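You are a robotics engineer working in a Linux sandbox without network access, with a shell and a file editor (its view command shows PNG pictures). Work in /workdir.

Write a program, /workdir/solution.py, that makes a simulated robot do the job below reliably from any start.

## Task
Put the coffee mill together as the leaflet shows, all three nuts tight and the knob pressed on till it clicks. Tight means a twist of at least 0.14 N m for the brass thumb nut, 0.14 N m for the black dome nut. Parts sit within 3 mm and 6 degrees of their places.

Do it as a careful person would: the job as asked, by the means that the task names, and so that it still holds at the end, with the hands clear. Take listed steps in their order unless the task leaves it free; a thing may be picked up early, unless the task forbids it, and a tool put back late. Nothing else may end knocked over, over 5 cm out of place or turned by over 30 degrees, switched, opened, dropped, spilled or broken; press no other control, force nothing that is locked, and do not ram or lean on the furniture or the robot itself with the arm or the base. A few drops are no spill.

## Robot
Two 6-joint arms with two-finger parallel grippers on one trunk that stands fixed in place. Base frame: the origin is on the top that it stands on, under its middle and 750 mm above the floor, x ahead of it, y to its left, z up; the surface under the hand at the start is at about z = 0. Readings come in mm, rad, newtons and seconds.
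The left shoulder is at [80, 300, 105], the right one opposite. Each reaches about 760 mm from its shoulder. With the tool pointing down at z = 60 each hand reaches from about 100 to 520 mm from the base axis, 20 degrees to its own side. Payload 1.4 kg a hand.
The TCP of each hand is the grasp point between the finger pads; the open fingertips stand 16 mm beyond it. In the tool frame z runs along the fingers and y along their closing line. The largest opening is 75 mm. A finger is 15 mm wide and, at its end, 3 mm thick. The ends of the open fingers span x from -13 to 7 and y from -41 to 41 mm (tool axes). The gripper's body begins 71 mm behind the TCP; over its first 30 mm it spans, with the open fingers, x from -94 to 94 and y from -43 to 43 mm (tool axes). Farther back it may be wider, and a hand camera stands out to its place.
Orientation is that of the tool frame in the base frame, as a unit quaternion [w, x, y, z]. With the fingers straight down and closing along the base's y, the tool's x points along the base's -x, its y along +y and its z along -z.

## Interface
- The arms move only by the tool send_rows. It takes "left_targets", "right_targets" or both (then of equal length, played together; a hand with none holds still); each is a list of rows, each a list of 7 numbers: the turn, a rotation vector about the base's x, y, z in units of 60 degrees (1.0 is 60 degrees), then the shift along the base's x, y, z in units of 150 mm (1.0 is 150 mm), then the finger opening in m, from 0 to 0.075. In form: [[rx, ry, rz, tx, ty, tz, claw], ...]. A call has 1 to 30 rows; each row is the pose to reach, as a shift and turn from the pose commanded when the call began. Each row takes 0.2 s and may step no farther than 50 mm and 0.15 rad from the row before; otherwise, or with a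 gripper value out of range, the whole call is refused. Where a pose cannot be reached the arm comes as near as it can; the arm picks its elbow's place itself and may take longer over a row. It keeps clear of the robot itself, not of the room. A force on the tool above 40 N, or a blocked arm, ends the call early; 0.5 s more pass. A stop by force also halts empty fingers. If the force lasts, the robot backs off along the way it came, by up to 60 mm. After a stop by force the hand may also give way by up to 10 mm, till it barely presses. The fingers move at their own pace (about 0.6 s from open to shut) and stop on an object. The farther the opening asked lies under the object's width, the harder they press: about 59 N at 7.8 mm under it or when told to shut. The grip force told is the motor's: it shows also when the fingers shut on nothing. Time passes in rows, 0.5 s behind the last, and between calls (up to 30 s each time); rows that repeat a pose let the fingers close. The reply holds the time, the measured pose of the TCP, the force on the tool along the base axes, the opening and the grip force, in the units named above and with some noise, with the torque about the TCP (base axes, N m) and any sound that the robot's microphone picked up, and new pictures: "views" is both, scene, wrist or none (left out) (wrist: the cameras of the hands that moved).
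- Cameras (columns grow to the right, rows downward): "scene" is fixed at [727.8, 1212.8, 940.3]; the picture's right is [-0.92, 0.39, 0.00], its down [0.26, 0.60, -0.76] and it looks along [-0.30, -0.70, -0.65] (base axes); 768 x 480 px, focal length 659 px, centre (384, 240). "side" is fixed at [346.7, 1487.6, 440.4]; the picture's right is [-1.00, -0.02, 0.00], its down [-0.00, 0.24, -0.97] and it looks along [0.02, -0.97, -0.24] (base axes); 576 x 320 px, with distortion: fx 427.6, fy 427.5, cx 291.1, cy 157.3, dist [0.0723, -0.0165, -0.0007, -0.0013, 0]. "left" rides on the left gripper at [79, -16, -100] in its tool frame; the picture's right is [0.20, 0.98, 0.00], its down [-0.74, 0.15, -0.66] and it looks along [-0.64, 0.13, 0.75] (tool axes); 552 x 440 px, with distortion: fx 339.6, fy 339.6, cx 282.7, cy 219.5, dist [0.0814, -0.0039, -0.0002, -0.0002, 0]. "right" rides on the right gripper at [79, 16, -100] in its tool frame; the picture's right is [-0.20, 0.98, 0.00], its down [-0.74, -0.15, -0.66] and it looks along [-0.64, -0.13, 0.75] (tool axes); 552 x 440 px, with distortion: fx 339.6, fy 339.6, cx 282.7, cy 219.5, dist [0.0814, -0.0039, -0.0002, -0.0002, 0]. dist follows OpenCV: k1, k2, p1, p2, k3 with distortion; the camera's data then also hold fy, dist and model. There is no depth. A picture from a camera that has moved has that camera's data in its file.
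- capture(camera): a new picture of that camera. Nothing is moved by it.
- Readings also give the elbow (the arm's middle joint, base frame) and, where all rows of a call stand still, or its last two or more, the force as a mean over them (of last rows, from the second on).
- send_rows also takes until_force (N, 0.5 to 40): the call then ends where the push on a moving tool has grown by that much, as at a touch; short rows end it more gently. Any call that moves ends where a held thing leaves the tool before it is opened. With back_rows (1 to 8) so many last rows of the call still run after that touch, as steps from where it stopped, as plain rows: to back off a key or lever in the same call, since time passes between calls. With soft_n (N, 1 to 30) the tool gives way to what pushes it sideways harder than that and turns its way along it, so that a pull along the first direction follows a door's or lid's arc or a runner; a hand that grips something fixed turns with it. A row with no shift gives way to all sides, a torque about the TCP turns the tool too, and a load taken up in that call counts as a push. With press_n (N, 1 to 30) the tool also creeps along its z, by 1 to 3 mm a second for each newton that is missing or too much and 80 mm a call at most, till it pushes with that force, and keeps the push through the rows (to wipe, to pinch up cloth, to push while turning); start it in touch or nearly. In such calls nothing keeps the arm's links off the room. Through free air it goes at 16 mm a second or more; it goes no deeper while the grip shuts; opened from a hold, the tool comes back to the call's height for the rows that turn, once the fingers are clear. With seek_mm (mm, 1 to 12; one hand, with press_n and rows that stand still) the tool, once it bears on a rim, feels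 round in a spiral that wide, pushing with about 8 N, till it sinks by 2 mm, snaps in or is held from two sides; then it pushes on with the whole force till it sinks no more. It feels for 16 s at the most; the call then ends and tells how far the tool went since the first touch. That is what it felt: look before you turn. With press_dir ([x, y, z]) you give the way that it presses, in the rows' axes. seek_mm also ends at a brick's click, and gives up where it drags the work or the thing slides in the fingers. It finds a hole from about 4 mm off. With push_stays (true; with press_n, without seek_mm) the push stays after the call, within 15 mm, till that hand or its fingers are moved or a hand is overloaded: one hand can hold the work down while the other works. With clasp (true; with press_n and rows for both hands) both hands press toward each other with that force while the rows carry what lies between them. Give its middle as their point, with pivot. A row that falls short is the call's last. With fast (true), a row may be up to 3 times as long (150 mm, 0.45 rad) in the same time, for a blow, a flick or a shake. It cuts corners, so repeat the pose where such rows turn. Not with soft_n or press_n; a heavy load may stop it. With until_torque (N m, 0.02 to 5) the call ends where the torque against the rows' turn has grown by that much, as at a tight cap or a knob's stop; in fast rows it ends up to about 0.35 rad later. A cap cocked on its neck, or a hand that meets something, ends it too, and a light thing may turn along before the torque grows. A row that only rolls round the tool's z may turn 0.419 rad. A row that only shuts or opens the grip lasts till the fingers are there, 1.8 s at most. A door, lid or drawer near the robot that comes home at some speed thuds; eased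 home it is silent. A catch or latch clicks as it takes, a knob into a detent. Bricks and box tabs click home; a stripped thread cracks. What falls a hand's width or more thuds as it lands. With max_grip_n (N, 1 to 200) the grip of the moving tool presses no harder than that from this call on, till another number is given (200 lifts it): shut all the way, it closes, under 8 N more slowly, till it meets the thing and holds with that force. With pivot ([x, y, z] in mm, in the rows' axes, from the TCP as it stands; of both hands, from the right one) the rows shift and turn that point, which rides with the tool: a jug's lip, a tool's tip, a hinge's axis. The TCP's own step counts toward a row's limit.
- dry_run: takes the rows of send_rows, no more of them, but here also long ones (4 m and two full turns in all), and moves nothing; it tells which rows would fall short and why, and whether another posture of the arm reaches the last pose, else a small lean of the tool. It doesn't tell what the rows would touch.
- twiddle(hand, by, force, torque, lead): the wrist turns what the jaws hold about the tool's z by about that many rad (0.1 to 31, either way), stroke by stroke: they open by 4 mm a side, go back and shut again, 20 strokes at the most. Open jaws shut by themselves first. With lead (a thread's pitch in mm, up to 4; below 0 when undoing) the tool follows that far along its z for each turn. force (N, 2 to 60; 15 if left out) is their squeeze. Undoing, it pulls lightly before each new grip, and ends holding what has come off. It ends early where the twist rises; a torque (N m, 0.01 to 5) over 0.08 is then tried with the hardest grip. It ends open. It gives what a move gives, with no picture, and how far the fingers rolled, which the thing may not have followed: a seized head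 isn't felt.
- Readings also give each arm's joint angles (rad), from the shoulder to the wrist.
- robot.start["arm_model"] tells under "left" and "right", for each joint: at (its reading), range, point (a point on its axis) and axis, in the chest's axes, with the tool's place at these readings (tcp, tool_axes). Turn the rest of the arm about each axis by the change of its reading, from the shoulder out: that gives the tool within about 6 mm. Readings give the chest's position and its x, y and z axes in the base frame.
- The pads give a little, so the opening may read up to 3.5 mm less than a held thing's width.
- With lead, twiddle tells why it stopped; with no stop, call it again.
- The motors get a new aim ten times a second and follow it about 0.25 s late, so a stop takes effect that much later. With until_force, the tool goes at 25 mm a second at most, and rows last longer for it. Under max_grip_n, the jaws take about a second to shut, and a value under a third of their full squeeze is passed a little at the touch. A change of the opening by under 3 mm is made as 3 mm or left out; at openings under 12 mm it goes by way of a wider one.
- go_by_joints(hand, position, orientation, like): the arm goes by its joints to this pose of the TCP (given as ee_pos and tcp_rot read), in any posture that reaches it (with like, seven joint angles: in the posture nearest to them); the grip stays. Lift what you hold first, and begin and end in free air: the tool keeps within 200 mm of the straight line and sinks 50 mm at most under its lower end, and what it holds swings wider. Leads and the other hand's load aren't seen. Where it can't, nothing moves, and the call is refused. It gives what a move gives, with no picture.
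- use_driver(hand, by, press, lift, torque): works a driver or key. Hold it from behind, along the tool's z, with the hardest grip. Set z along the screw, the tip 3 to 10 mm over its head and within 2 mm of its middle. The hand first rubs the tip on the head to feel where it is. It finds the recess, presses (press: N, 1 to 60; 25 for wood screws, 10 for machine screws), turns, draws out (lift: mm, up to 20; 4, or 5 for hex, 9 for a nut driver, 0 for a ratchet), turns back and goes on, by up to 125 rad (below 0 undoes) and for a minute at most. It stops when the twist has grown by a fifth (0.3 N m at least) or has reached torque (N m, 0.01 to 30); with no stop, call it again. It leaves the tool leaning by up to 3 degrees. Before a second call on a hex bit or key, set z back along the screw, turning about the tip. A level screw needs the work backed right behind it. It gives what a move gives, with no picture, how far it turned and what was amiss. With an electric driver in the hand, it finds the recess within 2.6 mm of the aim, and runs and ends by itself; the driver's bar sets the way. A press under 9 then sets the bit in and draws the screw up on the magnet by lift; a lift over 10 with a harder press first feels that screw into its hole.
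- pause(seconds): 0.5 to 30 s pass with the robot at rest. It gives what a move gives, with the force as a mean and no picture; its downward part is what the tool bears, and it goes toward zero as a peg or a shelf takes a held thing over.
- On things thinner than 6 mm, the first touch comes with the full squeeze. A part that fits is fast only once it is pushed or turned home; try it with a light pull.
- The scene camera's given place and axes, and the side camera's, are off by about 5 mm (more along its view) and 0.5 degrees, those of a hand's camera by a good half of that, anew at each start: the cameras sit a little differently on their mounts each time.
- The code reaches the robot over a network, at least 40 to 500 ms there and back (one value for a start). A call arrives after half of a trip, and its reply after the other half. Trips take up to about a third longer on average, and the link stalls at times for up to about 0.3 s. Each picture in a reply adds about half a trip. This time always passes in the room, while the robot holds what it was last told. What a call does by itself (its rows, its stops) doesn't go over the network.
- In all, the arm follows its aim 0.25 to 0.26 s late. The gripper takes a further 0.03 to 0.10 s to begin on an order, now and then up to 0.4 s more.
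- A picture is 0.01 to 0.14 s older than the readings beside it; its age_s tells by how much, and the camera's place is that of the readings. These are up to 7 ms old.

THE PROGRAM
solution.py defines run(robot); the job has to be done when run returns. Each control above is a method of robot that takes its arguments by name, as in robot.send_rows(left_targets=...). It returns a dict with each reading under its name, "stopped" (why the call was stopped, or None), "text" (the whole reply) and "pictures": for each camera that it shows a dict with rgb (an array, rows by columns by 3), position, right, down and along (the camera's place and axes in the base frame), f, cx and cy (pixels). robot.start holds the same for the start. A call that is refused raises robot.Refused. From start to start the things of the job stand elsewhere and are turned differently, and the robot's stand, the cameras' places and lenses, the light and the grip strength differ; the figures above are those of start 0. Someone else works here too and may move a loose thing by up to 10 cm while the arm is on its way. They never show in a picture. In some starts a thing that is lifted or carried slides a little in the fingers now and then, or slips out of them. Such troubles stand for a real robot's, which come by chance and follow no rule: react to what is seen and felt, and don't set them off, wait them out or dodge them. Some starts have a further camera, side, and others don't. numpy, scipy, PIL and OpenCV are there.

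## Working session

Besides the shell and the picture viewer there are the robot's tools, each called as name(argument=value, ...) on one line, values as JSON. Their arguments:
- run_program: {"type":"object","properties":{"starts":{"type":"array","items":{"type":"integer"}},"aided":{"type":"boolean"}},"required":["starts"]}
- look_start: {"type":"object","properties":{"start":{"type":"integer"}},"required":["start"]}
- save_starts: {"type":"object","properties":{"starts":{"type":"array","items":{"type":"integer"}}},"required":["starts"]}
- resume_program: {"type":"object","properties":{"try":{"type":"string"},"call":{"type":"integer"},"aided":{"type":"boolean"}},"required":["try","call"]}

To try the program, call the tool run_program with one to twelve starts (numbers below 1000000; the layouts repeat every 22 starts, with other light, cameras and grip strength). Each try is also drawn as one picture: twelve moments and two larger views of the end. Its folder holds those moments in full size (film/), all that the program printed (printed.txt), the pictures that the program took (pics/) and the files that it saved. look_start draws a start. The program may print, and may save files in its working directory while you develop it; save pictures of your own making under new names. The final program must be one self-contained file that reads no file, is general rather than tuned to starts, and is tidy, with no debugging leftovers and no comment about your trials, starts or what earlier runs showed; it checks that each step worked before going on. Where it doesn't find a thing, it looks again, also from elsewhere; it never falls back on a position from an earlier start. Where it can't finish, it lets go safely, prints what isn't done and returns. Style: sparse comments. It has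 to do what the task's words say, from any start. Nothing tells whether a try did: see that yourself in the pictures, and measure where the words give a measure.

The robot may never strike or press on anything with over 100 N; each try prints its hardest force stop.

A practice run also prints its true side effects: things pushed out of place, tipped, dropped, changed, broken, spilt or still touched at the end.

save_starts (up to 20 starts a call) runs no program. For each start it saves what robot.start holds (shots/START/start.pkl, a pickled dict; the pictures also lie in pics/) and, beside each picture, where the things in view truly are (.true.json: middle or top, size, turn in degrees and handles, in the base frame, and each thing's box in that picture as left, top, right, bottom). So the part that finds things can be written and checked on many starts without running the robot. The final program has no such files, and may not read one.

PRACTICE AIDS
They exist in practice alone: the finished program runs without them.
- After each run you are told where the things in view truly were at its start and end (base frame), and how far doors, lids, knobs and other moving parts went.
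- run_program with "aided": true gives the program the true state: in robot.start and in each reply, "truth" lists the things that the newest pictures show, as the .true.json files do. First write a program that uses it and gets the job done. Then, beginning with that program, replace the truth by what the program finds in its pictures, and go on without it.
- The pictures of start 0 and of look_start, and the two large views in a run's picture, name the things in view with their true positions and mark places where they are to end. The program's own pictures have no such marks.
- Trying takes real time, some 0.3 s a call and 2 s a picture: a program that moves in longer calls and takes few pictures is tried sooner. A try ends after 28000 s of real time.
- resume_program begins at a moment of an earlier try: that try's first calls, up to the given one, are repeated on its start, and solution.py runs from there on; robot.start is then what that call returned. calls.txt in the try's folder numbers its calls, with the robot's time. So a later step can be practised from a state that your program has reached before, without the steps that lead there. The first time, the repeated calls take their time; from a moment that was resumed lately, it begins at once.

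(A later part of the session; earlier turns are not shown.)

```bash
cd /workdir; cat src/90_job.py
```

```text
# ---------------------------------------------------------------- the job

WEIGHT = 13.0
DROOP = turned(np.eye(4), vec(0, 12.5 * DEG, 0), vec(19.5, 0, 0))


class Job:
    def __init__(self, robot):
        self.world = World(robot)
        self.planner, self.finder, self.undo = Planner(self.world), Finder(self.world), {}
        self.troubles, self.surveyed, self.pointings = 0, False, 0

    # ------------------------------------------------------------ taking and putting down

    def grasp(self, move):
        """Shut the fingers on a thing as planned. False if it isn't where it was thought to be."""
        world, arm, thing, hold, G = self.world, move.arm, move.thing, move.hold, move.G
        was, rise = thing.T, self.planner.rise(thing)
        self.planner.tried.append(was @ G)
        world.open(arm, hold.opening + 4 * (hold.shut == 0))
        world.travel(arm, arm.nearest(lifted(was @ G, rise), 10))
        if not world.check(arm, thing) or norm(thing.middle - apply(was, thing.solid.middle)) > 15:
            return False
        path, others = [arm.nearest(lifted(thing.T @ G, h), 2) for h in (15, 0)], world.obstacles(skip=[thing])
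        if any(q is None for q in path) or world.room(arm, path, hold.opening, None, others, -2) < -2:
            return False
        arm.opening = hold.opening
        arm.line(lifted(thing.T @ G, min(rise, 22)))
        if not world.look(arm, thing)[thing]:
            world.rise(arm, rise)
            thing.lose(thing.middle)
            return False
        arm.line(lifted(thing.T @ G, 1), 6)
        world.look(arm, thing)
        arm.settle(thing.T @ G, 0.8)
        arm.jaws(hold.shut)
        if abs(arm.width + 1.5 * (1 if hold.shut == 0 else -1) - hold.width) < 4:
            return True
        self.planner.whim += 0.5
        arm.jaws(hold.opening)
        world.rise(arm, rise)
        return False

    def take(self, move):
        world, arm, thing, rise = self.world, move.arm, move.thing, self.planner.rise(move.thing)
        if not self.grasp(move):
            return False
        origin = self.undo[thing].goal if thing.on(world["body"]) and thing in self.undo else thing.T
        self.undo[thing] = Move(arm, thing, move.hold, move.G, thing.T if thing.name == "body" else origin)
        world.attach(arm, thing, apply(move.G, PAD))
        start, arm.load, arm.heard = arm.T, WEIGHT * (thing.name == "body"), ""
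        if not arm.line(lifted(start, rise), 8, 15):
            raise Stuck(f"the {thing.name} is held fast")
        world.watch(arm)
        return True

    def put(self, move):
        """Set the held thing down on the table at the move's goal."""
        world, arm, thing = self.world, move.arm, move.thing

        def tool(height):
            return lifted(move.goal @ inv(thing.node.T), height)

        if thing.name != "body":
            world.travel(arm, arm.nearest(tool(RISE), 15))
        world.look(arm, *world.near(move.goal[:3, 3]))
        arm.line(tool(8), 10, 15)
        for depth in (3, 8):
            arm.line(tool(-depth), 5, 10)
            if thing.T[2, 3] - move.goal[2, 3] > 1.5 - depth:
                break
        self.let_go(arm, move.hold.opening, None)
        world.rise(arm, RISE)
        world.check(arm, thing)

    def let_go(self, arm, opening, parent):
        thing, arm.held, arm.load = arm.held, None, 0.0
        arm.follow([arm.q], 8)
        if parent:
            thing.hang(parent, spread(1.0, 2.0))
        else:
            thing.lay(thing.T, 2)
        arm.jaws(opening)

    def shift(self, move):
        if self.take(move):
            self.put(move)

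    def fetch(self, thing):
        """Get a part into a hand that can fit it; it may have to be brought nearer, turned or freed first."""
        for _ in range(10):
            self.finder.find_lost()
            move = self.planner.to_seat(thing)
            if move and self.take(move):
                return move
            if not move:
                self.rearrange(thing)
        raise Stuck(f"the {thing.name} could not be taken")

    def rearrange(self, thing):
        planner = self.planner
        move = planner.to_spot(thing) or planner.to_clear(thing, planner.can_take)
        if move or not self.nudge(thing):
            move = move or planner.to_clear(thing, planner.nudging)
            if not move:
                thing.lose(thing.middle)
                raise Stuck(f"the {thing.name} is out of reach")
            self.shift(move)

    def nudge(self, thing):
        """Push or draw a thing over the table. False if there is no way to."""
        world, was, plan = self.world, thing.middle, self.planner.nudging(thing)
        if not plan:
            return False
        arm, width, T, push = plan
        if not arm.held:
            world.open(arm, width)
        world.travel(arm, arm.nearest(lifted(T, RISE), 10))
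        if world.check(arm, thing) and norm(thing.middle - was) < 15:
            T = shifted(T, (thing.middle - was) * (1, 1, 0))
            arm.line(lifted(T, RISE), within=12)
            arm.load = -1.5
            arm.line(T, 8, 12)
            arm.line(shifted(T, push), 7, 12)
            arm.load = 0.0
            world.rise(arm, RISE + 10)
            thing.lose(thing.middle + push / 2)
        return True

    def draw_in(self):
        """Use the spindle, while it is in the hand, as a hook for what lies beyond the fingers' reach."""
        planner = self.planner
        for _ in range(6):
            far = [t for t in planner.loose() if planner.remoteness(t.middle) > 690]
            far = [t for t in far if planner.remoteness(t.middle) > 735 or not planner.can_take(t, planner.loose())]
            if not any(map(self.nudge, far)):
                return
            self.finder.find_lost()

    # ------------------------------------------------------------ the steps

    def place_body(self, body):
        planner = self.planner
        if any(t.parent is body for t in self.world.things.values()):
            planner.site, body.done = body.T, True
            return
        moved = np.array([planner.choose_site()])
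        for _ in range(10):
            self.finder.find_lost()
            blockers = [thing for thing, blocks, _ in planner.in_the_way(planner.site[None], moved) if blocks[0]]
            if blockers:
                self.rearrange(blockers[0])
                continue
            if moved[0]:
                move = planner.to_site(planner.site)
                if not move:
                    break
                if not self.take(move):
                    continue
                move.arm.follow(move.path, 16)
                self.put(move)
                if not body.known or norm(twist(planner.site, body.T) * (1, 1, 1, 150, 150, 150)) > 30:
                    break
            planner.site, body.done = body.T, True
            return
        raise Stuck("the body could not be set in a good place")

    def insert(self, thing):
        """Fetch a part and bring it into its seat; it is still held."""
        move = self.fetch(thing)
        if thing.name == "spindle":
            self.draw_in()
        for wary in (thing.name == "knob", True):
            fitting = Fitting(self.world, move)
            if fitting.lower(wary) or thing.name == "knob" and fitting.snapped():
                return move, fitting
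            fitting.withdraw()
        self.planner.tried.append(fitting.tool_at(fitting.seat.rest))
        if thing.name == "drawer":
            self.surveyed = self.world["body"].done = False
        raise Stuck(f"the {thing.name} does not go in")

    def release(self, move, fitting, height):
        """Let go of a part, which then comes to rest at this height in its seat."""
        thing, seat = move.thing, fitting.seat
        place = move.goal @ seat.frame @ flat(0, 0, fitting.turn, height) @ inv(seat.frame)
        if thing.name == "crank":
            place = place @ DROOP
        self.let_go(move.arm, move.hold.opening, fitting.parent)
        thing.put(place, spread((0.6, 0.6, 0.4), (0.5, 0.5, 2)), fitting.parent, LOOSE.get(thing.name, spread(1.0, 2.0)))
        self.world.rise(move.arm, 28)
        self.world.watch(move.arm, fitting.parent)

    def seated(self, arm, thing):
        """Whether the camera shows a part in its seat; a crank that isn't screwed down yet droops."""
        if not self.world.check(arm, thing):
            return False
        seat, T, droops = SEATS[thing.name], thing.node.T, thing.name == "crank"
        miss = seat.frame[:3, :3].T @ (T[:3, 3] - seat.place)
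        return abs(miss[2] - 3.3 * droops) < 2.4 and norm(miss[:2]) < 2.8 and tilt_of(T) < (16 if droops else 4) * DEG

    def fit(self, thing):
        if thing.parent is self.world[SEATS[thing.name].parent]:
            arm = self.finder.approach(thing.middle, unit(thing.middle * (1, 1, 0)) - 1.5 * UP, 170, [thing])
            thing.done = bool(arm) and self.seated(arm, thing)
        if not thing.done:
            move, fitting = self.insert(thing)
            self.release(move, fitting, 0.0)
            thing.done = self.seated(move.arm, thing)

    def fit_drawer(self, drawer):
        world, seat = self.world, SEATS["drawer"]
        if drawer.parent is None:
            move, fitting = self.insert(drawer)
            self.release(move, fitting, fitting.offset()[2])
        for beyond in (12, 30, 55):
            if not drawer.known:
                return
            arm, poses = self.planner.pushing(drawer)
            world.open(arm, 0)
            world.travel(arm, arm.nearest(poses[0]))
            if not world.check(arm, drawer):
                return
            arm, poses = self.planner.pushing(drawer, arm)
            arm.line(poses[1])
            arm.line(poses[2], 8)
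            arm.play([arm.q + arm.yielded(arm.q, world["body"].T[:3, 1] * beyond / 3, (0, 0, 8))], 8)
            gap = (arm.T[:3, 3] - poses[2][:3, 3]) @ -world["body"].T[:3, 1]
            drawer.put(pose(np.add(seat.place, (0, -max(gap, 0), 0))), spread((1, 3, 0.3), 1), world["body"], spread(2, 2))
            arm.line(shifted(poses[2], world["body"].T[:3, 1] * -(max(gap, 0) + 10)), 10)
            world.rise(arm, RISE)
            world.watch(arm, world["body"])
            if self.seated(arm, drawer):
                drawer.done = True
                return

    def take_on(self, nut):
        """Bring open fingers down round a nut, ready to turn it."""
        world, dome = self.world, nut.name == "dome"
        obstacles = world.obstacles(skip=[nut, world["crank"]] if dome else [nut])
        crank = yaw_of(world["crank"].T) if dome and not nut.fast else None
        plan = self.planner.turning(nut, world["body"].T, obstacles, crank)
        if not plan:
            raise Stuck(f"there is no room to turn the {nut.name}")
        turning = Turning(world, nut, *plan[1:])
        turning.enter()
        return turning

    def fit_nut(self, nut):
        """Screw a nut on. The spindle would spin with the dome nut, so the other hand bars the crank's way."""
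        world, seat, crank = self.world, SEATS[nut.name], self.world["crank"]
        if nut.parent is None:
            move, fitting = self.insert(nut)
            self.release(move, fitting, seat.rest)
        turning = self.take_on(nut)
        helper = world.other(turning.arm)
        if turning.post:
            world.open(helper, 0)
            world.travel(helper, helper.nearest(turning.post[0]), False)
            world.watch(helper, world["hopper"])
            helper.line(turning.post[1])
            crank.lose(crank.middle)
        tight = turning.tighten()
        nut.put(pose(seat.place), spread((0.4, 0.4, 0.3), 0.5), nut.parent, spread((1, 1, 4), 2))
        turning.leave()
        if turning.post:
            helper.line(turning.post[0], 8, 20)
            world.park(helper)
        nut.fast = nut.done = self.seated(turning.arm, nut) and tight

    def swing_crank(self):
        """Turn the crank by its nut to where the leaflet has it."""
        world, crank = self.world, self.world["crank"]
        for _ in range(3):
            if abs(self.crank_error()) < 6 * DEG:
                return
            turning = self.take_on(world["dome"])
            turn = self.crank_error()
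            try:
                turning.turn_by(turn)
            finally:
                crank.lose(crank.middle)
            turning.leave()
            self.finder.find_lost()

    def fit_knob(self, knob):
        if knob.parent is None:
            self.swing_crank()
            move, fitting = self.insert(knob)
        else:
            move = self.grip([knob.T])
            move.goal, move.arm.heard = flat(*SEATS["knob"].place[:2], yaw_of(knob.node.T), SEATS["knob"].place[2]), ""
            self.world.attach(move.arm, knob, apply(move.G, PAD))
            fitting = Fitting(self.world, move)
        try:
            fitting.press()
        finally:
            knob.fast |= fitting.snapped()
            if move.arm.holds and (knob.fast or fitting.offset()[2] < fitting.seat.clear):
                self.release(move, fitting, 0.0 if knob.fast else fitting.offset()[2])
        knob.done = self.seated(move.arm, knob) and knob.fast

    def grip(self, way):
        """Shut the fingers on the knob where it is, in a grip that can follow these poses."""
        ways = np.array([[way[-1], lifted(way[-1], 28)]])
        move = self.planner.choose(self.world["knob"], way[-1:], ways, np.zeros(1), SEATS["knob"])
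        if not move or not self.grasp(move):
            raise Stuck("the knob could not be gripped")
        return move

    def crank_error(self):
        return wrap(yaw_of(self.world["body"].T) - yaw_of(self.world["crank"].T))

    def point_crank(self):
        """Lead the crank round by its knob, toward where the leaflet has it."""
        world, knob = self.world, self.world["knob"]
        turn, axis = np.clip(self.crank_error(), -30 * DEG, 30 * DEG), world["spindle"].T[:3, 3]
        way = [shifted(knob.T, apply(turned(np.eye(4), UP * a, axis), knob.middle) - knob.middle)
               for a in np.linspace(0, turn, 4)[1:]]
        move = self.grip(way)
        arm, G = move.arm, inv(knob.T) @ move.arm.T
        for T in way:
            arm.line(T @ G, 6)
        arm.settle(way[-1] @ G, 1.0, counts=(1, 1, 0))
        arm.jaws(move.hold.opening)
        world.spin(bearing(apply(arm.T @ inv(G), knob.solid.middle) - axis))
        world.rise(arm, 28)
        world.check(arm, world["crank"])

    # ------------------------------------------------------------ the whole

    def put_back(self, move):
        if move.thing.name == "spindle" and tilt_of(move.goal) < 20 * DEG:
            move = Move(move.arm, move.thing, move.hold, move.G, inv(self.world["block"].T) @ move.goal)
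            fitting = Fitting(self.world, move, STAND)
            fitting.lower()
            self.release(move, fitting, 0.0)
        else:
            self.put(move)

    def recover(self):
        """Empty the hands and take them out of the way."""
        world = self.world
        for arm in sorted(world.arms, key=lambda a: a.T[2, 3]):
            thing, arm.load = arm.held, WEIGHT * (arm.held is world["body"])
            if thing and not arm.holds:
                arm.held, arm.load = None, 0.0
                thing.lose(thing.middle)
            elif thing:
                world.rise(arm, 30)
                self.put_back(self.undo[thing])
            elif arm.width > 5 and arm.squeeze > 5:
                arm.jaws(arm.width + 12)
            if norm((arm.q - arm.rest) * LEVER) > 30:
                world.rise(arm, RISE)
        for arm in world.arms:
            world.park(arm)

    def advance(self):
        """Do the first step that is still open. False if there is none."""
        world = self.world
        self.finder.find_lost()
        thing = next((world[name] for name in ("body", *SEATS) if not world[name].done), None)
        if thing:
            steps = {"body": self.place_body, "drawer": self.fit_drawer, "nut": self.fit_nut, "dome": self.fit_nut,
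                     "knob": self.fit_knob}
            steps.get(thing.kind, self.fit)(thing)
            if not thing.done:
                raise Stuck(f"the {thing.name} is not in its place")
        elif abs(self.crank_error()) > (1.5 + self.pointings / 2) * DEG and self.pointings < 8:
            self.pointings += 1
            self.point_crank()
        else:
            return False
        return True

    def attempt(self, action):
        """Whether an action went through."""
        try:
            action()
            return True
        except (Stuck, self.world.robot.Refused) as trouble:
            print(trouble)
            return False

    def work(self):
        if any(arm.held for arm in self.world.arms):
            self.recover()
        if not self.surveyed:
            self.finder.survey()
            self.surveyed = True
        while self.advance():
            self.troubles, self.planner.whim, self.planner.tried = 0, 0.0, []

    def run(self):
        for arm in self.world.arms:
            self.attempt(lambda: self.world.wake(arm))
        for _ in range(30):
            if self.attempt(self.work) or self.troubles > 6:
                break
            self.troubles += 1
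            self.planner.whim += 0.5
            self.attempt(self.recover)
        for _ in range(3):
            if self.attempt(self.recover):
                break
        missing = [name for name in SEATS if not (self.world[name].done and self.world[name].known)]
        print("Not in place: " + ", ".join(missing) if missing else "The mill is put together.")


def run(robot):
    Job(robot).run()
```

```bash
cd /workdir; cat dev/ev.sh dev/lg.sh dev/tb.sh; cat dev/V.py | head -120; cat dev/F0.py dev/x10.py
```

```text
#!/bin/bash
# ev.sh run start from-pattern n
grep -E "LOST|note|NOTHING|recognise|follow_up|TROUBLE|to_seat|to_spot|nudging|take|put|seated|CK|press|ACROSS|swing|in_seat|peck|rub|force|choose_site" /workdir/runs/$(printf %03d $1)_start$2/log.txt | sed 's/np.float64//g; s/array//g; s/, None//; s/work advance advance//; s/  */ /g' | cut -c1-${5:-135} | sed -n "/$3/,\$p" | head -${4:-30}
#!/bin/bash
# lg.sh run start n [all]
f=runs/$(printf %03d $1)_start$2/log.txt
if [ -n "$4" ]; then sed '/^Traceback/,$d' $f; else sed '/^Traceback/,$d' $f | grep -v "^   see.* s0"; fi | cut -c1-200 | tail -${3:-20}
sed -n '/^Traceback/,$p' $f | grep -E "^  File|Stuck|Error|Slipped" | sed -E 's/.*in //' | grep -v "^g$" | tr '\n' ' '; echo
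#!/bin/bash
# tb.sh run start n-th-trouble lines-before
f=runs/$(printf %03d $1)_start$2/log.txt
grep -v "^   see.* s0" $f | sed -E 's/ *stops so far.*//; s/the commanded pose is now the measured one//; s/np.float64//g; s/approached as far as the arm can: //' | grep -vE "^  #.* w [0-9.]+ [0-9.]+ *$" | awk -v n=$3 '{print} /^!! TROUBLE/{k++; if(k==n) exit}' | tail -${4:-8} | cut -c1-${5:-250}
from O import *
import json,re,layouts
def pictures(run):
    """yield call number, camera name, Picture, arms' q"""
    d='/workdir/runs/'+run
    calls=[int(l.split()[0]) for l in open(d+'/calls.txt') if 'capture' in l]
    files=sorted(f for f in os.listdir(d+'/pics') if f.endswith('.png') and not f.startswith('000'))
    files.sort(key=lambda f:int(f.split('_')[0]))
    A=pickle.load(open(d+'/arm.pkl','rb'))
    for n,f in zip(calls,files):
        j=json.load(open(d+'/pics/'+f[:-3]+'json'));j['rgb']=cv2.imread(d+'/pics/'+f)[:,:,::-1]
        qs={a[1]:a[5] for a in A if a[0]<=n}
        yield n,f.split('_')[1][:-4],Picture(j),qs
def complete(w,layout):
    for x in layouts.LAY[layout]:
        n=TRUE.get(x['name'])
        if n in w.things and not w[n].known: w[n].put(shifted(true_pose(x,w[n].solid),(6,0,0)),spread(5,3))
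def setq(w,qs):
    for a in w.arms: a.q=a.visited=qs.get(a.name,a.q);a.width=75
# ---- stub finder (truth) and tracing
def tr(cls,name,show=lambda s,r,*a,**k:''):
    f=getattr(cls,name)
    def g(s,*a,**k):
        r=f(s,*a,**k)
        try: x=show(s,r,*a,**k)
        except Exception as e: x='?'+repr(e)
        if x is not None: P_(' ',name,x)
        return r
    setattr(cls,name,g)
def pol(w,T): d=T[:3,3]-w.left.base[:3,3];return '%d/%d/%d'%(math.hypot(*d[:2]),bearing(d)/DEG,yaw_of(T)/DEG)
def mv(m): return m and '%s %s w%.0f lean%.0f q%s'%(m.thing.name,m.arm.name,m.hold.width,math.acos(-m.G[2,2])/DEG,m.arm.solve(m.thing.T@m.G,0))
tr(Planner,'to_seat',lambda s,r,t:mv(r) or 'none '+t.name)
tr(Planner,'to_spot',lambda s,r,t,*a:r and mv(r)+' to '+pol(s.world,r.goal)+' tilt%d'%(tilt_of(r.goal)/DEG) or 'none '+t.name)
tr(Planner,'choose_site',lambda s,r:(r,pol(s.world,s.world['body'].T),pol(s.world,s.site)))
tr(Job,'take',lambda s,r,m:(r,m.thing.name,m.arm.width,'level %.1f/%.1f'%(min(apply(inv(m.hold.frame)@inv(m.thing.T)@m.arm.T,[(-5.4,0,TIP),(5.9,0,TIP)])[:,2]),m.hold.level),'call',s.world.robot.n,'t',s.world.robot.last['time_s'],versus(s.world,m.thing.name)))
tr(Planner,'nudging',lambda s,r,t,*a:r and (t.name,pol(s.world,t.T),r[0].name,r[1],'lean',math.acos(-r[2][2,2])/DEG,r[2][:3,3],r[3]))
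tr(Job,'put',lambda s,r,m:(m.thing.name,f6(twist(m.goal,m.thing.T)).round(1),versus(s.world,m.thing.name)))
tr(Job,'seated',lambda s,r,a,t,*k:(r,t.name,t.node.T[:3,3]-SEATS[t.name].place,'tilt %.1f'%(tilt_of(t.node.T)/DEG),versus(s.world,t.name)))
tr(Fitting,'sink',lambda s,r,h:'%.1f %s F%s'%(h,f6(s.offset()).round(1),s.arm.force))
tr(Fitting,'peck',lambda s,r,g:(g,r,f6(s.offset()).round(1)))
tr(Fitting,'press',lambda s,r:(s.snapped(),f6(s.offset()).round(1)))
tr(Turning,'stroke',lambda s,r,a,b,f,*k,**kk:'%d>%d at %d f%s %s tq %.2f h%.1f w%.1f'%(a/DEG,b/DEG,s.at/DEG,f,r,s.arm.torque[2],s.height,s.arm.width))
tr(Fitting,'rub',lambda s,r,g,*a:(g,r,f6(s.offset()).round(1)))
tr(Turning,'tighten',lambda s,r:(r,s.thing.name,s.arm.name,s.G[2,2]))
def truth_of(w,t,m):
    c=[x for x in w.robot.truth or [] if TRUE.get(x['name'])==t.kind];x=min(c,key=lambda x:norm(x['centre']-m),default=None)
    return x and ((m-x['centre']).round(0),x['yaw'],x['tilt'])
tr(Finder,'note',lambda s,r,t,f,c:(t.name,'worth %.2f'%f.worth,t.middle.round(0),'yaw %.0f tilt %.0f'%(yaw_of(t.T)/DEG,tilt_of(t.T)/DEG),truth_of(s.world,t,t.middle)))
tr(Finder,'inspect',lambda s,r,t,p,*a:None if t.known else ('NOTHING',t.name,p.round(0),truth_of(s.world,t,p),s.world.robot.n))
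tr(Finder,'turn',lambda s,r,t,a:a)
tr(Finder,'recognise',lambda s,r,a,t,*k:None if t.known else (t.name,r and round(r.worth,2),s.world.robot.n))
tr(Finder,'face',lambda s,r,t:('yaw %.0f'%(yaw_of(t.T)/DEG),truth_of(s.world,t,t.middle)))
tr(Finder,'in_seat',lambda s,r,t,st:r and (t.name,t.node.T[:3,3]-st.place,yaw_of(t.node.T)/DEG) or None)
tr(Finder,'follow_up',lambda s,r,v,n:(n,[t.name for t in s.lost()],s.world.robot.n,'real %.0f'%(time.time()-s.world.robot.t0)))
look0=Fitting.look
def look(s,keenly=False,across=False,touch=None):
    a=s.offset();r=look0(s,keenly,across,touch)
    if across: P_('  ACROSS',s.thing.name,r,f6(a).round(1),'->',f6(s.offset()).round(1),s.world.robot.n)
    return r
Fitting.look=look
boards0=View.boards
def boards(s,*a):
    r=boards0(s,*a);P_('  boards',s.arm and s.arm.name,[(round(f.worth,2),f.place[:2,3].round(),round(yaw_of(f.place)/DEG)) for f in r[:2]]);return r
View.boards=boards
tr(Job,'point_crank',lambda s,r:s.crank_error()/DEG)
tr(Job,'swing_crank',lambda s,r,*a:s.crank_error()/DEG)
tr(Thing,'lose',lambda s,r,p:('LOST',s.name,p.round(0)))
def ck(w,name,job):
    S=dict(n=w.robot.n,cov=w.belief.cov,nodes=[(n.T,n.total) for n in w.belief.nodes],site=job.planner.site,table=w.table,fast={k:(t.fast,t.hint) for k,t in w.things.items()},
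      things={k:(t.parent and t.parent.name,t.known,t.done,t.slack) for k,t in w.things.items()},
      arms=[(a.q,a.aim,a.bias,a.visited,a.opening,a.held and a.held.name,(a.held_width,a.load)) for a in w.arms])
    pickle.dump(S,open('ck_%s.pkl'%name.replace(' ',''),'wb'));save_arm(); P_('== CK',name,'call',w.robot.n,'t',w.robot.last['time_s'],'real %.0f'%(time.time()-w.robot.t0))
def make_job(robot,path=None):
    if path:
        w=restore(robot,path);S=pickle.load(open(path,'rb'));job=Job.__new__(Job);job.world=w;job.planner=Planner(w);job.finder=Finder(w);job.planner.site,w.table=S['site'],S['table'];job.undo={};job.troubles=job.pointings=0;job.surveyed=True;w.wake=lambda a:None
        for k,(f,h) in S.get('fast',{}).items(): w[k].fast,w[k].hint=f,h
    else:
        pickle.dump(robot.start,open('start.pkl','wb'));job=Job(Proxy(robot))
    return job
advance0=Job.advance
def advance(s):
    w=s.world
    if not hasattr(s,'ck0'): s.ck0=1;ck(w,'survey',s)
    n=next((n for n in ('body',*SEATS) if not w[n].done),'end');r=advance0(s);ck(w,n,s);return r
Job.advance=advance
def attempt(s,action):
    import traceback
    try: action();return True
    except (Stuck,s.world.robot.Refused) as e:
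        P_('!! TROUBLE',repr(e),'call',s.world.robot.n,' '.join(f.name for f in traceback.extract_tb(e.__traceback__) if f.name not in('g','attempt')));print(e);return False
Job.attempt=attempt
def run(robot):
    job=make_job(robot,globals().get('RESUME'))
    try: job.run()
    finally: save_arm()
    P_('crank error',job.crank_error()/DEG);print('t',job.world.robot.last['time_s'])
```

```bash
cd /workdir; cat src/78_finder.py
```

```text
# ---------------------------------------------------------------- looking for what is lost

SURE = 0.45
ON_BLOCK = spread((0.4, 0.4, 0.1), (0.5, 0.5, 3))
CLAMPED = spread(0.6, (1, 1, 5))
ASIDE = (1.1, -0.5), (-0.4, 0.8), (2.1, -1.6)
LOOKOUT = vec(0, -0.45, 1.62, 1.48, 0, 0)


class Finder:
    """Finds things in pictures of the whole table and makes sure of each from close by."""

    def __init__(self, world):
        self.world, self.tried, self.views, eye = world, [], [], world.scene.T
        self.centre = eye[:3, 3] - eye[:3, 2] * eye[2, 3] / eye[2, 2]

    def lost(self):
        return [t for t in self.world.things.values() if not t.known]

    def survey(self):
        self.find_lost()
        self.square(self.world["body"])
        self.face(self.world["body"])

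    def find_lost(self):
        world, self.tried, self.views = self.world, [], []
        scenes, again = itertools.tee(self.scenes())
        if not world["easel"].known:
            self.find_easel(again)
        for thing in self.lost():
            seats = [SEATS[thing.name]] * (8 if thing.done else 2) if thing.name in SEATS else []
            seats += [STAND] * (thing.name == "spindle")
            if thing.hint is not None and not thing.known and not any(self.in_seat(thing, seat) for seat in seats):
                self.inspect(thing, vec(*thing.hint[:2], thing.solid.middle[2]), 150, sides=3)
        for n, view in enumerate(itertools.chain(scenes, self.close_ups()) if self.lost() else ()):
            self.follow_up(view, n)
            if not self.lost():
                return
        if self.lost():
            raise Stuck("not found: " + ", ".join(t.name for t in self.lost()))

    def scenes(self):
        """The scene camera's pictures, with the arms swung aside in several ways."""
        world = self.world
        for swings in ASIDE:
            for arm, swing in zip(world.arms, swings):
                world.travel(arm, RAISED + (swing, 0, 0, 0, 0, 0), False)
            yield View(world, Picture(world.robot.capture(camera="scene")["pictures"]["scene"]))

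    def lookouts(self):
        """Pictures all round from a hand that stays drawn in and aloft."""
        world, arm = self.world, self.world.left
        for swing in (-0.4, -0.8, 0, 0.4, -1.2, 0.8):
            world.travel(arm, LOOKOUT + (swing, 0, 0, 0, 0, 0))
            yield View(world, world.snap(arm), arm)

    def close_ups(self):
        """The close pictures taken so far, then the table patch by patch."""
        world = self.world
        yield from self.views[:]
        patches = np.array([(x, y, 0) for x in range(-3, 4) for y in range(-3, 4)]) * 190 + self.centre
        near = next((t.hint for t in self.lost() if t.hint is not None), self.centre)
        for patch in sorted(patches[world.beyond_table(patches) < 170], key=lambda p: norm(p - near)):
            arm = self.approach(patch, -UP, 340, world.things.values())
            if arm:
                yield View(world, world.snap(arm), arm)

    def find_easel(self, scenes):
        """Find the leaflet, which stands high, before the hands reach out anywhere."""
        easel, found = self.world["easel"], []
        for view in itertools.chain(scenes, self.lookouts()):
            found += [(fit.worth, fit, view) for fit in view.boards(easel, self.centre, 560, 8)[:1]]
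            if found and found[-1][0] > 0.8:
                break
        worth, fit, view = max(found, key=lambda f: f[0], default=(0, None, None))
        if worth < 0.4:
            raise Stuck("not found: the leaflet")
        self.note(easel, fit, view.source())

    def follow_up(self, view, n):
        """Inspect the places where a picture seems to show lost things; the later it is, the less sure they may be."""
        world = self.world
        for thing in self.lost():
            if thing.known or thing.name == "spindle" and not world["block"].known:
                continue
            centre = world["body"].middle if world["body"].known else self.centre
            fits = view.sightings(thing, centre, 450 if thing.name == "body" else 680, 6)
            for fit in fits:
                fit.worth -= max(norm(fit.spot - centre) - 450, 0) / 1000
            for fit in sorted((f for f in fits if self.plausible(thing, f.spot)), key=lambda f: -f.worth)[:3]:
                if fit.worth > max(0.3 - 0.06 * n, 0.15) and not thing.known:
                    self.inspect(thing, fit.spot, 70, 2 * (fit.worth > SURE))
            if thing.known and not view.arm:
                world.measure(view.pic, view.source, thing)

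    def vacant(self, thing, spot, others=None):
        return all(t.solid.distance(apply(inv(t.T), [spot]))[0] > 6 for t in others or self.world.things.values()
                   if t.known and not t.on(thing))

    def plausible(self, thing, spot):
        """Whether a thing can lie at a spot: one that has been seen before is not far from the others."""
        return self.vacant(thing, spot) and (thing.hint is None or self.world.beyond_table(spot) < 170)

    def approach(self, point, wish, far, skip=()):
        """Bring a hand's camera before a point. Gives the arm, or None."""
        world = self.world
        for arm in sorted(world.arms, key=lambda a: norm(point - a.base[:3, 3]) - 250 * (a is world.left)):
            if norm(point - arm.base[:3, 3]) < 950:
                world.park(world.other(arm))
                q = world.vantage(arm, point, wish, far, skip)
                if q is not None:
                    world.travel(arm, q)
                    return arm
        return None

    def inspect(self, thing, spot, reach, again=0, sides=1):
        """Look at a place from close by and from several sides; more often while something like the thing shows."""
        if sum(other is thing and norm(spot - place) < 30 for other, place in self.tried) > again:
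            return
        self.tried.append((thing, spot))
        start, slant = self.world.rng.uniform(0, 2 * PI), 0.4 if thing.hint is None else 0.9
        skip = [t for t in self.world.things.values() if t.on(thing) or not self.vacant(thing, spot, [t])]
        for n in range(3 + sides):
            arm = self.approach(spot, rz(start + 2.4 * n) @ (slant, 0, -1), 150 + reach / 2 + thing.solid.radius, skip)
            fit = arm and self.recognise(arm, thing, spot, reach, SURE - 0.03 * min(n, 3))
            if fit and fit.worth > 0.18 + 0.05 * n:
                spot, reach = fit.spot, 70
            elif arm:
                sides -= 1
            if thing.known or not sides:
                return

    def recognise(self, arm, thing, spot, reach, sure):
        """Note the lost things that fit near a spot better than any like them. Gives the sought one's best fit."""
        world = self.world
        pic = world.snap(arm)
        for other in world.near(spot) + [world["easel"]]:
            world.measure(pic, arm.camera, other, arm)
        view, kinds = View(world, pic, arm), {}
        self.views += [view] * (len(self.views) < 12)
        for other in sorted(world.things.values(), key=lambda t: (t is not thing, t.known)):
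            searched = other.hint is not None or other.name not in ("spindle", "easel")
            if other is thing or searched and not other.done and 0.45 < other.solid.radius / thing.solid.radius < 2.2:
                kinds.setdefault(other.kind, other)
        fits, taken, rest = [(fit, t) for t in kinds.values() for fit in view.closely(t, spot, reach)], [], []
        for fit, other in sorted(fits, key=lambda f: -f[0].worth - 0.002 * f[1].solid.radius):
            if any(norm(fit.spot - p) < r for p, r in taken) or not self.plausible(other, fit.spot):
                continue
            if fit.worth > sure:
                taken.append((fit.spot, other.solid.radius))
                if not other.known:
                    self.note(other, fit, arm.camera())
                    if other.name == "block" and not world["spindle"].known:
                        self.mount_spindle(pic, arm)
            elif other is thing:
                rest.append(fit)
        return best_of(rest)

    def note(self, thing, fit, camera):
        if thing.name == "body" and thing.hint is not None:
            thing.lay(flat(*fit.place[:2, 3], yaw_of(thing.T) + wrap(yaw_of(fit.place) - yaw_of(thing.T), PI / 2)), 10)
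        else:
            thing.lay(fit.place, 40)
            self.world.belief.update(camera.inverse() @ thing.tool(), fit.T, *fit.blunted())
        if thing.hint is None:
            self.world.mark_table()

    def mount_spindle(self, pic, arm):
        spindle, block = self.world["spindle"], self.world["block"]
        spindle.put(pose(STAND.place), ON_BLOCK, block, ON_BLOCK)
        if not self.world.measure(pic, arm.camera, spindle, arm, need=0.45):
            spindle.lose(block.middle)

    def square(self, body):
        """Give the body a quarter turn in the belief if its studs and notches show better that way."""
        world, marks = self.world, []
        arm = self.approach(apply(body.T, PLATE * UP), -UP, 240, [body])
        pic = arm and world.snap(arm)
        fit = arm and world.sight(pic, arm, body)
        if not fit:
            body.lose(body.middle)
            body.hint = None
            raise Stuck("the body cannot be made out")
        for T in (fit.T, fit.T @ flat(0, 0, PI / 2)):
            line = Outline(pic, body.solid, T, world.screens(arm.camera().T, arm, body), 1500)
            inner = (line.P[:, 2] > POCKET) & (np.abs(line.P[:, :2]).max(1) < 58)
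            marks.append(line.weight[inner] @ (line.equations(T, 1.5)[2][inner] - 0.35))
        if marks[1] > marks[0]:
            self.turn(body, PI / 2)

    def turn(self, body, angle):
        self.world.belief.assign(body.node, body.node.value() @ flat(0, 0, angle))
        self.world.belief.loosen(body.node, ON_TABLE)

    def face(self, body):
        """Turn the body round in the belief if the wall with the dark opening proves to be the other one."""
        vote = 0.0
        for aside, side in itertools.product((0, 0.5, -0.5), (-1, 1)):
            out = rz(aside) @ body.T[:3, 1] * side
            arm = abs(vote) < 0.17 and self.approach(apply(body.T, (0, 75 * side, 35)), -out - 0.9 * UP, 230)
            vote += side * self.opening(arm, body, side) if arm else 0
        if not vote:
            raise Stuck("the body's front cannot be made out")
        if vote > 0:
            self.turn(body, PI)

    def opening(self, arm, body, side):
        """Above zero if a wall is darker between the jambs that the opening would have, else below."""
        world, pic = self.world, self.world.snap(arm)
        fit, camera = world.sight(pic, arm, body), arm.camera().T
        facing = fit and unit(inv(fit.T)[:3, 3] - (0, 65 * side, 35))[1] * side
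        if not fit or facing < 0.32:
            return 0.0
        C = apply(fit.T, [(s * (x - inward), 65 * side, z) for inward in (0, 10.5) for s in (1, -1) for x in (50, 53)
                          for z in range(16, 49, 4)])
        seen = pic.within(pic.project(C)) & ~blocked(apply(camera, C), camera[:3, 3], world.trunk())
        for solid, T, grow in world.screens(camera, arm, body):
            seen &= ~solid.hides(apply(inv(T), C), inv(T)[:3, 3], grow + 1)
        jamb, inner = pic.sample(pic.tone, pic.project(C)).mean(1).reshape(2, -1)
        darker = (jamb - inner)[seen.reshape(2, -1).all(0)]
        if len(darker) < 6:
            return 0.0
        return (np.clip(np.median(darker), 0, 0.35) - 0.1) * min(1, len(darker) / 16) * min(1, facing / 0.5)

    def in_seat(self, thing, seat):
        """Look for a part in a seat and on the way into it."""
        world, parent = self.world, self.world[seat.parent]
        if not parent.known or not parent.done and seat is not STAND:
            return False
        spot = apply(parent.T @ pose(seat.place), thing.solid.middle * (thing.name != "crank"))
        if norm((thing.hint - spot)[:2]) > 40 + thing.solid.radius:
            return False
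        out = parent.T[:3, 1] if seat.level else rz(world.rng.uniform(0, 2 * PI))[:, 0]
        mill = [t for t in world.things.values() if t.on(parent.root) or t.on(thing)]
        arm = self.approach(spot, 0.6 * out - UP, 160 + 1.5 * thing.solid.radius, mill)
        if not arm:
            return False
        pic, found, crank = world.snap(arm), [], thing.name == "crank"
        world.sight(pic, arm, parent.root)
        U, A, clamped = arm.camera().inverse() @ parent.tool(), adjoint(seat.frame), crank and world["dome"].fast
        loose = CLAMPED if clamped else A @ spread((1.5, 1.5, 6), (3, 3, 6)) @ A.T
        screens = world.screens(arm.camera().T, arm, thing)
        for height, turn in itertools.product(np.arange(0, 1 if clamped else seat.gates[0], 11), TURNS if crank else [0]):
            V = U @ (pose(seat.place) @ seat.frame @ flat(0, 0, turn, height) @ inv(seat.frame))
            fit = locate(pic, thing.solid, V.T, world.belief.spread(V) + loose, screens, world.rng)
            if fit and fit.part > 0.3 + 0.2 * crank and fit.score > (SEEN + 0.1) * thing.solid.crisp:
                found.append((fit.score - 0.004 * fit.surprise, inv(U.T) @ fit.T))
        if found:
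            T = max(found, key=lambda f: f[0])[1]
            if clamped:
                thing.put(pose(seat.place, rz(yaw_of(T))), spread(0.4, (1, 1, 2)), parent, CLAMPED)
            else:
                thing.put(T, spread(1.0, 2.0), parent, LOOSE.get(thing.name, spread(1.0, 2.0)))
        return bool(found)
```

```bash
cd /workdir; grep -v "^   see.* s0" runs/041_start332/log.txt | sed -n '/CK lid/,$p' | cut -c1-220 | head -70
```

```text
== CK lid call 462 t 975.7 real 1706
  to_seat wheel left w39 lean18 q[-2.82 -0.21  2.56  1.04  0.21 -0.59]
  #467 send t990 n5 l [-8.9, 213.2, 65.3] F [-0.1, -1.9, 0.9] T [0.0, 0.0, 0.04] w 63.3 0.2  left hand out of reach, approached as far as the arm can: row 4 (row 4: the arm would meet the robot's body; short by 3.0 mm an
  #470 send t992 n4 l [-8.8, 213.7, 58.5] F [0.3, -1.3, 0.2] T [-0.02, -0.03, 0.01] w 59.1 0.0  left hand out of reach, approached as far as the arm can: row 2 (row 2: the arm would meet the robot's body; short by 10.0 m
  #477 send t1001 n13 l [-6.0, 218.6, 40.5] F [0.2, -0.2, 1.1] T [-0.06, -0.02, 0.03] w 0.0 42.6 stopped in row 6 (left hand): the held thing left the tool; the commanded pose is now the measured one
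!! TROUBLE Stuck('the wheel slipped out of the fingers') call 478 work advance advance fit insert fetch take line follow play <genexpr> send send
  lose ('LOST', 'wheel', array([ -6., 223.,  25.]))
  note ('wheel', 'worth 0.62', array([ -8., 223.,   5.]), 'yaw -2 tilt 0', None)
  inspect ?TypeError("<lambda>() got an unexpected keyword argument 'sides'")
  to_seat wheel left w39 lean30 q[-2.21  0.16  2.33  1.15 -0.01  0.02]
  #488 send t1036 n15 l [-16.9, 214.8, 65.9] F [-0.4, 1.2, 1.3] T [-0.01, 0.01, 0.02] w 63.0 0.1  left hand out of reach, approached as far as the arm can: row 14 (row 14: the arm would meet the robot's body; short by 14
  #491 send t1038 n5 l [-14.6, 215.4, 60.1] F [-0.1, 0.6, 0.3] T [0.0, 0.01, 0.02] w 59.1 0.1  left hand out of reach, approached as far as the arm can: row 2 (row 2: the arm would meet the robot's body; short by 5.0 mm 
  #494 send t1040 n14 l [-13.8, 216.6, 53.6] F [-0.6, 0.2, 0.4] T [0.01, 0.01, 0.02] w 59.1 0.1  left hand out of reach, approached as far as the arm can: row 3 (row 3: the arm would meet the robot's body; short by 5.0 m
  #497 send t1042 n2 l [-13.7, 216.4, 53.1] F [-0.7, 1.1, 0.5] T [0.02, 0.03, 0.06] w 59.1 0.1  left hand out of reach, approached as far as the arm can: row 1 (row 1: the arm would meet the robot's body; short by 10.0 m
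  take (False, 'wheel', 59.1, 'level 82.6/1.5', 'call', 501, 't', 1048.6, None)
  to_seat none wheel
  to_spot none wheel
  lose ('LOST', 'wheel', array([ -7., 223.,   5.]))
!! TROUBLE Stuck('the wheel is out of reach') call 612 work advance advance fit insert fetch rearrange
  note ('wheel', 'worth 0.69', array([ -6., 224.,   5.]), 'yaw -4 tilt 0', None)
  inspect ?TypeError("<lambda>() got an unexpected keyword argument 'sides'")
  to_seat none wheel
  to_spot none wheel
  lose ('LOST', 'wheel', array([ -6., 224.,   5.]))
!! TROUBLE Stuck('the wheel is out of reach') call 758 work advance advance fit insert fetch rearrange
  note ('wheel', 'worth 0.57', array([ -6., 224.,   5.]), 'yaw 1 tilt 0', None)
  inspect ?TypeError("<lambda>() got an unexpected keyword argument 'sides'")
  to_seat none wheel
  to_spot none wheel
  lose ('LOST', 'wheel', array([ -6., 224.,   5.]))
!! TROUBLE Stuck('the wheel is out of reach') call 895 work advance advance fit insert fetch rearrange
  note ('wheel', 'worth 0.65', array([ -8., 224.,   5.]), 'yaw -0 tilt 0', None)
  inspect ?TypeError("<lambda>() got an unexpected keyword argument 'sides'")
  to_seat none wheel
  to_spot none wheel
  lose ('LOST', 'wheel', array([ -8., 224.,   5.]))
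!! TROUBLE Stuck('the wheel is out of reach') call 1106 work advance advance fit insert fetch rearrange
  note ('wheel', 'worth 0.56', array([ -8., 223.,   5.]), 'yaw 1 tilt 0', None)
  inspect ?TypeError("<lambda>() got an unexpected keyword argument 'sides'")
  to_seat none wheel
  to_spot none wheel
  lose ('LOST', 'wheel', array([ -8., 223.,   5.]))
!! TROUBLE Stuck('the wheel is out of reach') call 1323 work advance advance fit insert fetch rearrange
  note ('wheel', 'worth 0.60', array([ -9., 224.,   5.]), 'yaw -1 tilt 0', None)
  inspect ?TypeError("<lambda>() got an unexpected keyword argument 'sides'")
  to_seat none wheel
  to_spot none wheel
  lose ('LOST', 'wheel', array([ -9., 224.,   5.]))
!! TROUBLE Stuck('the wheel is out of reach') call 1547 work advance advance fit insert fetch rearrange
  note ('wheel', 'worth 0.71', array([ -6., 224.,   5.]), 'yaw -0 tilt 0', None)
  inspect ?TypeError("<lambda>() got an unexpected keyword argument 'sides'")
  to_seat none wheel
  to_spot none wheel
  lose ('LOST', 'wheel', array([ -6., 224.,   5.]))
!! TROUBLE Stuck('the wheel is out of reach') call 1624 work advance advance fit insert fetch rearrange
crank error 69.50125516995342
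```

```bash
cd /workdir; sed -n '/CK lid/,$p' runs/041_start332/log.txt | grep -v "^   see.* s0" | cut -c1-420 | head -16; sed -n 460,503p runs/041_start332/calls.txt | cut -c1-150; cat dev/H.py | head -90
```

```text
== CK lid call 462 t 975.7 real 1706
  to_seat wheel left w39 lean18 q[-2.82 -0.21  2.56  1.04  0.21 -0.59]
  #467 send t990 n5 l [-8.9, 213.2, 65.3] F [-0.1, -1.9, 0.9] T [0.0, 0.0, 0.04] w 63.3 0.2  left hand out of reach, approached as far as the arm can: row 4 (row 4: the arm would meet the robot's body; short by 3.0 mm and 0.017 rad)
  #470 send t992 n4 l [-8.8, 213.7, 58.5] F [0.3, -1.3, 0.2] T [-0.02, -0.03, 0.01] w 59.1 0.0  left hand out of reach, approached as far as the arm can: row 2 (row 2: the arm would meet the robot's body; short by 10.0 mm and 0.0 rad)
  #477 send t1001 n13 l [-6.0, 218.6, 40.5] F [0.2, -0.2, 1.1] T [-0.06, -0.02, 0.03] w 0.0 42.6 stopped in row 6 (left hand): the held thing left the tool; the commanded pose is now the measured one
!! TROUBLE Stuck('the wheel slipped out of the fingers') call 478 work advance advance fit insert fetch take line follow play <genexpr> send send
  lose ('LOST', 'wheel', array([ -6., 223.,  25.]))
  note ('wheel', 'worth 0.62', array([ -8., 223.,   5.]), 'yaw -2 tilt 0', None)
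  inspect ?TypeError("<lambda>() got an unexpected keyword argument 'sides'")
  to_seat wheel left w39 lean30 q[-2.21  0.16  2.33  1.15 -0.01  0.02]
  #488 send t1036 n15 l [-16.9, 214.8, 65.9] F [-0.4, 1.2, 1.3] T [-0.01, 0.01, 0.02] w 63.0 0.1  left hand out of reach, approached as far as the arm can: row 14 (row 14: the arm would meet the robot's body; short by 14.0 mm and 0.087 rad)
  #491 send t1038 n5 l [-14.6, 215.4, 60.1] F [-0.1, 0.6, 0.3] T [0.0, 0.01, 0.02] w 59.1 0.1  left hand out of reach, approached as far as the arm can: row 2 (row 2: the arm would meet the robot's body; short by 5.0 mm and 0.017 rad)
  #494 send t1040 n14 l [-13.8, 216.6, 53.6] F [-0.6, 0.2, 0.4] T [0.01, 0.01, 0.02] w 59.1 0.1  left hand out of reach, approached as far as the arm can: row 3 (row 3: the arm would meet the robot's body; short by 5.0 mm and 0.0 rad)
  #497 send t1042 n2 l [-13.7, 216.4, 53.1] F [-0.7, 1.1, 0.5] T [0.02, 0.03, 0.06] w 59.1 0.1  left hand out of reach, approached as far as the arm can: row 1 (row 1: the arm would meet the robot's body; short by 10.0 mm and 0.017 rad)
  take (False, 'wheel', 59.1, 'level 82.6/1.5', 'call', 501, 't', 1048.6, None)
  to_seat none wheel
460 975.7 s send_rows
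461 975.8 s capture
462 976.6 s capture
463 978.2 s dry_run
464 978.2 s dry_run
465 979.8 s send_rows
466 988.6 s send_rows
467 990.0 s send_rows
468 990.7 s go_by_joints
469 990.8 s capture
470 992.0 s send_rows
471 992.7 s go_by_joints
472 992.8 s capture
473 996.5 s send_rows
474 996.6 s capture
475 997.8 s send_rows
476 999.4 s send_rows
477 1001.4 s send_rows
478 1002.2 s go_by_joints
479 1004.4 s send_rows
480 1014.4 s send_rows
481 1018.4 s send_rows
482 1028.5 s send_rows
483 1029.2 s send_rows
484 1029.3 s capture
485 1030.9 s dry_run
486 1031.0 s dry_run
487 1032.8 s send_rows
488 1036.2 s send_rows
489 1037.0 s go_by_joints
490 1037.1 s capture
491 1038.2 s send_rows
492 1039.0 s go_by_joints
493 1039.0 s capture
494 1040.4 s send_rows
495 1041.2 s go_by_joints
496 1041.2 s capture
497 1042.2 s send_rows
498 1042.9 s go_by_joints
499 1044.9 s send_rows
500 1046.7 s send_rows
501 1048.6 s send_rows
502 1049.3 s dry_run
503 1049.4 s dry_run


# ================= dev harness
import pickle, time, os, builtins, sys
np.set_printoptions(precision=2, suppress=True, linewidth=220)
_log = open('log.txt', 'w')
def P_(*a): builtins.print(*a, file=_log, flush=True)
TRUE = {'coffee mill body':'body','grounds drawer':'drawer','ring burr':'ring','burr spindle':'spindle','copper hopper':'hopper','hopper lid':'lid','grind wheel':'wheel','steel crank':'crank','brass thumb nut':'nut','black dome nut':'dome','crank knob':'knob','leaflet':'easel','spindle block':'block'}
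class Proxy:
    def __init__(s, robot, n=0): s._r=robot; s.start=robot.start; s.Refused=robot.Refused; s.n=n; s.truth=robot.start.get('truth'); s.t0=time.time(); s.last=robot.start
    def __getattr__(s, k):
        f=getattr(s._r,k)
        def g(**kw):
            r=f(**kw); s.n+=1
            if r.get('truth'): s.truth=r['truth']
            if k not in('capture','dry_run'):
                s.last=r; h='right' if 'right_targets' in kw and 'left_targets' not in kw else kw.get('hand','left')
                extra=[l for l in r['text'].split('\n') if l!=r['stopped'] and not l.startswith(('stops so far','time_s','left_','right_','chest','left joints','right joints')) and l]
                if VERBOSE or extra or r['stopped']: P_('  #%d %s t%.0f n%d'%(s.n,k[:4],r.get('time_s',0),len(kw.get(h+'_targets',[]))),h[0],r.get(h+'_ee_pos'),'F',r.get(h+'_mean force',r.get(h+'_force')),'T',r.get(h+'_torque'),'w',r.get(h+'_width'),r.get(h+'_grip_force'),r['stopped'] or '',*extra)
            return r
        return g
VERBOSE=False
def f6(d): return np.asarray(d)*[1,1,1,57.3,57.3,57.3]
def draw_(pic, items, name):
    im=(255*(pic.rgb[:,:,::-1]/255.)**.7).astype('uint8'); im=cv2.resize(im,None,fx=2,fy=2,interpolation=cv2.INTER_CUBIC)
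    for uv,c in items:
        for u,v in (uv+.5)*2-.5: cv2.circle(im,(int(round(u)),int(round(v))),0,c,-1)
    if pic.size[0]==552: im=im[::-1,::-1]
    os.makedirs('o',exist_ok=True); cv2.imwrite('o/%s.jpg'%name,im,[1,90])
LAST=[None]
locate0=locate
def locate(*a):
    LAST[0]=f=locate0(*a);return f
measure0=World.measure
def measure(self,pic,camera,thing,arm=None,*a,**k):
    if not hasattr(pic,'n'): pic.n=self.robot.n; pic.items=[]
    before=inv(camera().T)@thing.T; W0=thing.node.T; f=measure0(self,pic,camera,thing,arm,*a,**k); T=inv(camera().T)@thing.T
    o=Outline(pic,thing.solid,T,self.screens(camera().T,arm,thing),1500)
    if len(o.P): pic.items.append((o.place(T)[0],(0,0,255) if f else (255,0,255))); draw_(pic,pic.items,'%04d'%pic.n)
    if f: P_('   see#%d'%pic.n,thing.name,'s%.2f p%.2f'%(f.score,f.part),'inn',f6(twist(before,f.T)).round(1),'MOVED' if f.moved else '')
    elif LAST[0]: P_('   see#%d'%pic.n,thing.name,'FAILED %.2f p%.2f'%(LAST[0].score,o.shown/o.whole),f6(twist(before,LAST[0].T)).round(1))
    return f
World.measure=measure
def bbox_mid(t): return apply(t.T,t.solid.middle)
def versus(w,*names):
    for n in names:
        t=w[n]; c=[x for x in w.robot.truth or [] if TRUE.get(x['name'])==n.split()[0]]
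        if c:
            x=min(c,key=lambda x:norm(x['centre']-bbox_mid(t))); P_('   truth',n,x['centre'],x['yaw'],x['tilt'],x['foot_top_z'],'est-true',(bbox_mid(t)-x['centre']).round(1),'yaw %.1f tilt %.1f'%(yaw_of(t.T)/DEG,tilt_of(t.T)/DEG))
def true_pose(x,solid):
    R=rz(x['yaw']*DEG)
    if TRUE[x['name']]=='knob' and x['tilt']>45: R=R@rx(KNOB_SIGN*x['tilt']*DEG) if KNOB_AXIS=='x' else R@ry(KNOB_SIGN*x['tilt']*DEG)
    T=pose(x['centre']-R@solid.middle,R)
    if x['tilt']<5 and x['foot_top_z'][0]<1: T[2,3]=0
    return T
KNOB_SIGN=1;KNOB_AXIS='y'
def seed(w,layout):
    sys.path.insert(0,'/workdir/dev'); import layouts; k=1
    for x in layouts.LAY[layout]:
        n=TRUE.get(x['name'])
        if n=='nut': n='nut %d'%k; k+=1
        if n: w[n].put(true_pose(x,w[n].solid),spread((1,1,.1),(.1,.1,1)))
    T=w['spindle'].T; w['block'].put(flat(T[0,3],T[1,3],yaw_of(T)),spread((1,1,.1),(.1,.1,1))); w['spindle'].put(pose((0,0,14)),spread((.4,.4,.1),(.5,.5,3)),w['block'],spread((.4,.4,.1),(.5,.5,3)))
def ck(w,name,job=None):
    S=dict(n=w.robot.n,cov=w.belief.cov,nodes=[(n.T,n.total) for n in w.belief.nodes],fixed=list(w.fixed),
      things={k:(t.parent and t.parent.name,t.known,t.done,t.slack) for k,t in w.things.items()},
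      arms=[(a.q,a.aim,a.bias,a.visited,a.opening,a.held and a.held.name,(a.held_width,a.load)) for a in w.arms])
    pickle.dump(S,open('ck_%s.pkl'%name,'wb'));save_arm(); P_('== CK',name,'call',w.robot.n,'real %.0f'%(time.time()-w.robot.t0))
def restore(robot,path):
    S=pickle.load(open(path,'rb')); r=Proxy(robot,S['n']); st=pickle.load(open(os.path.dirname(path)+'/start.pkl','rb')); pickle.dump(st,open('start.pkl','wb'))
    r.start=st; w=World(r); w.belief.cov=S['cov'][:6*NODES,:6*NODES].copy()
    for n,(T,x) in zip(w.belief.nodes,S['nodes']): n.T,n.total=T,x
    by={**w.things,'left':w.left,'right':w.right,None:None}
    for k,(p,kn,d,sl) in S['things'].items(): t=w[k]; t.parent,t.known,t.done,t.slack=by[p],kn,d,sl
    for a,(q,aim,b,v,o,h,g) in zip(w.arms,S['arms']):
        if 'left_ee_pos' in robot.start: a.read(robot.start)
        else: a.width=max(o,20)
        a.q,a.aim,a.bias,a.visited,a.opening,a.held,(a.held_width,a.load)=q,aim,b,v,o,by[h],g
    return w
def fresh(robot):
    pickle.dump(robot.start,open('start.pkl','wb')); return World(Proxy(robot))

ARM=[]
send0=Arm.send
def send(self,aims,*a,**k):
    q0,a0=self.q,self.aim;ok=send0(self,aims,*a,**k);ARM.append((self.robot.n,self.name,q0,a0,np.array(aims),self.q,ok,self.held and self.held.name,self.force,k));return ok
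Arm.send=send
def save_arm(): pickle.dump(ARM,open('arm.pkl','wb'))
def layout_of(robot):
    sys.path.insert(0,'/workdir/dev'); import layouts
```

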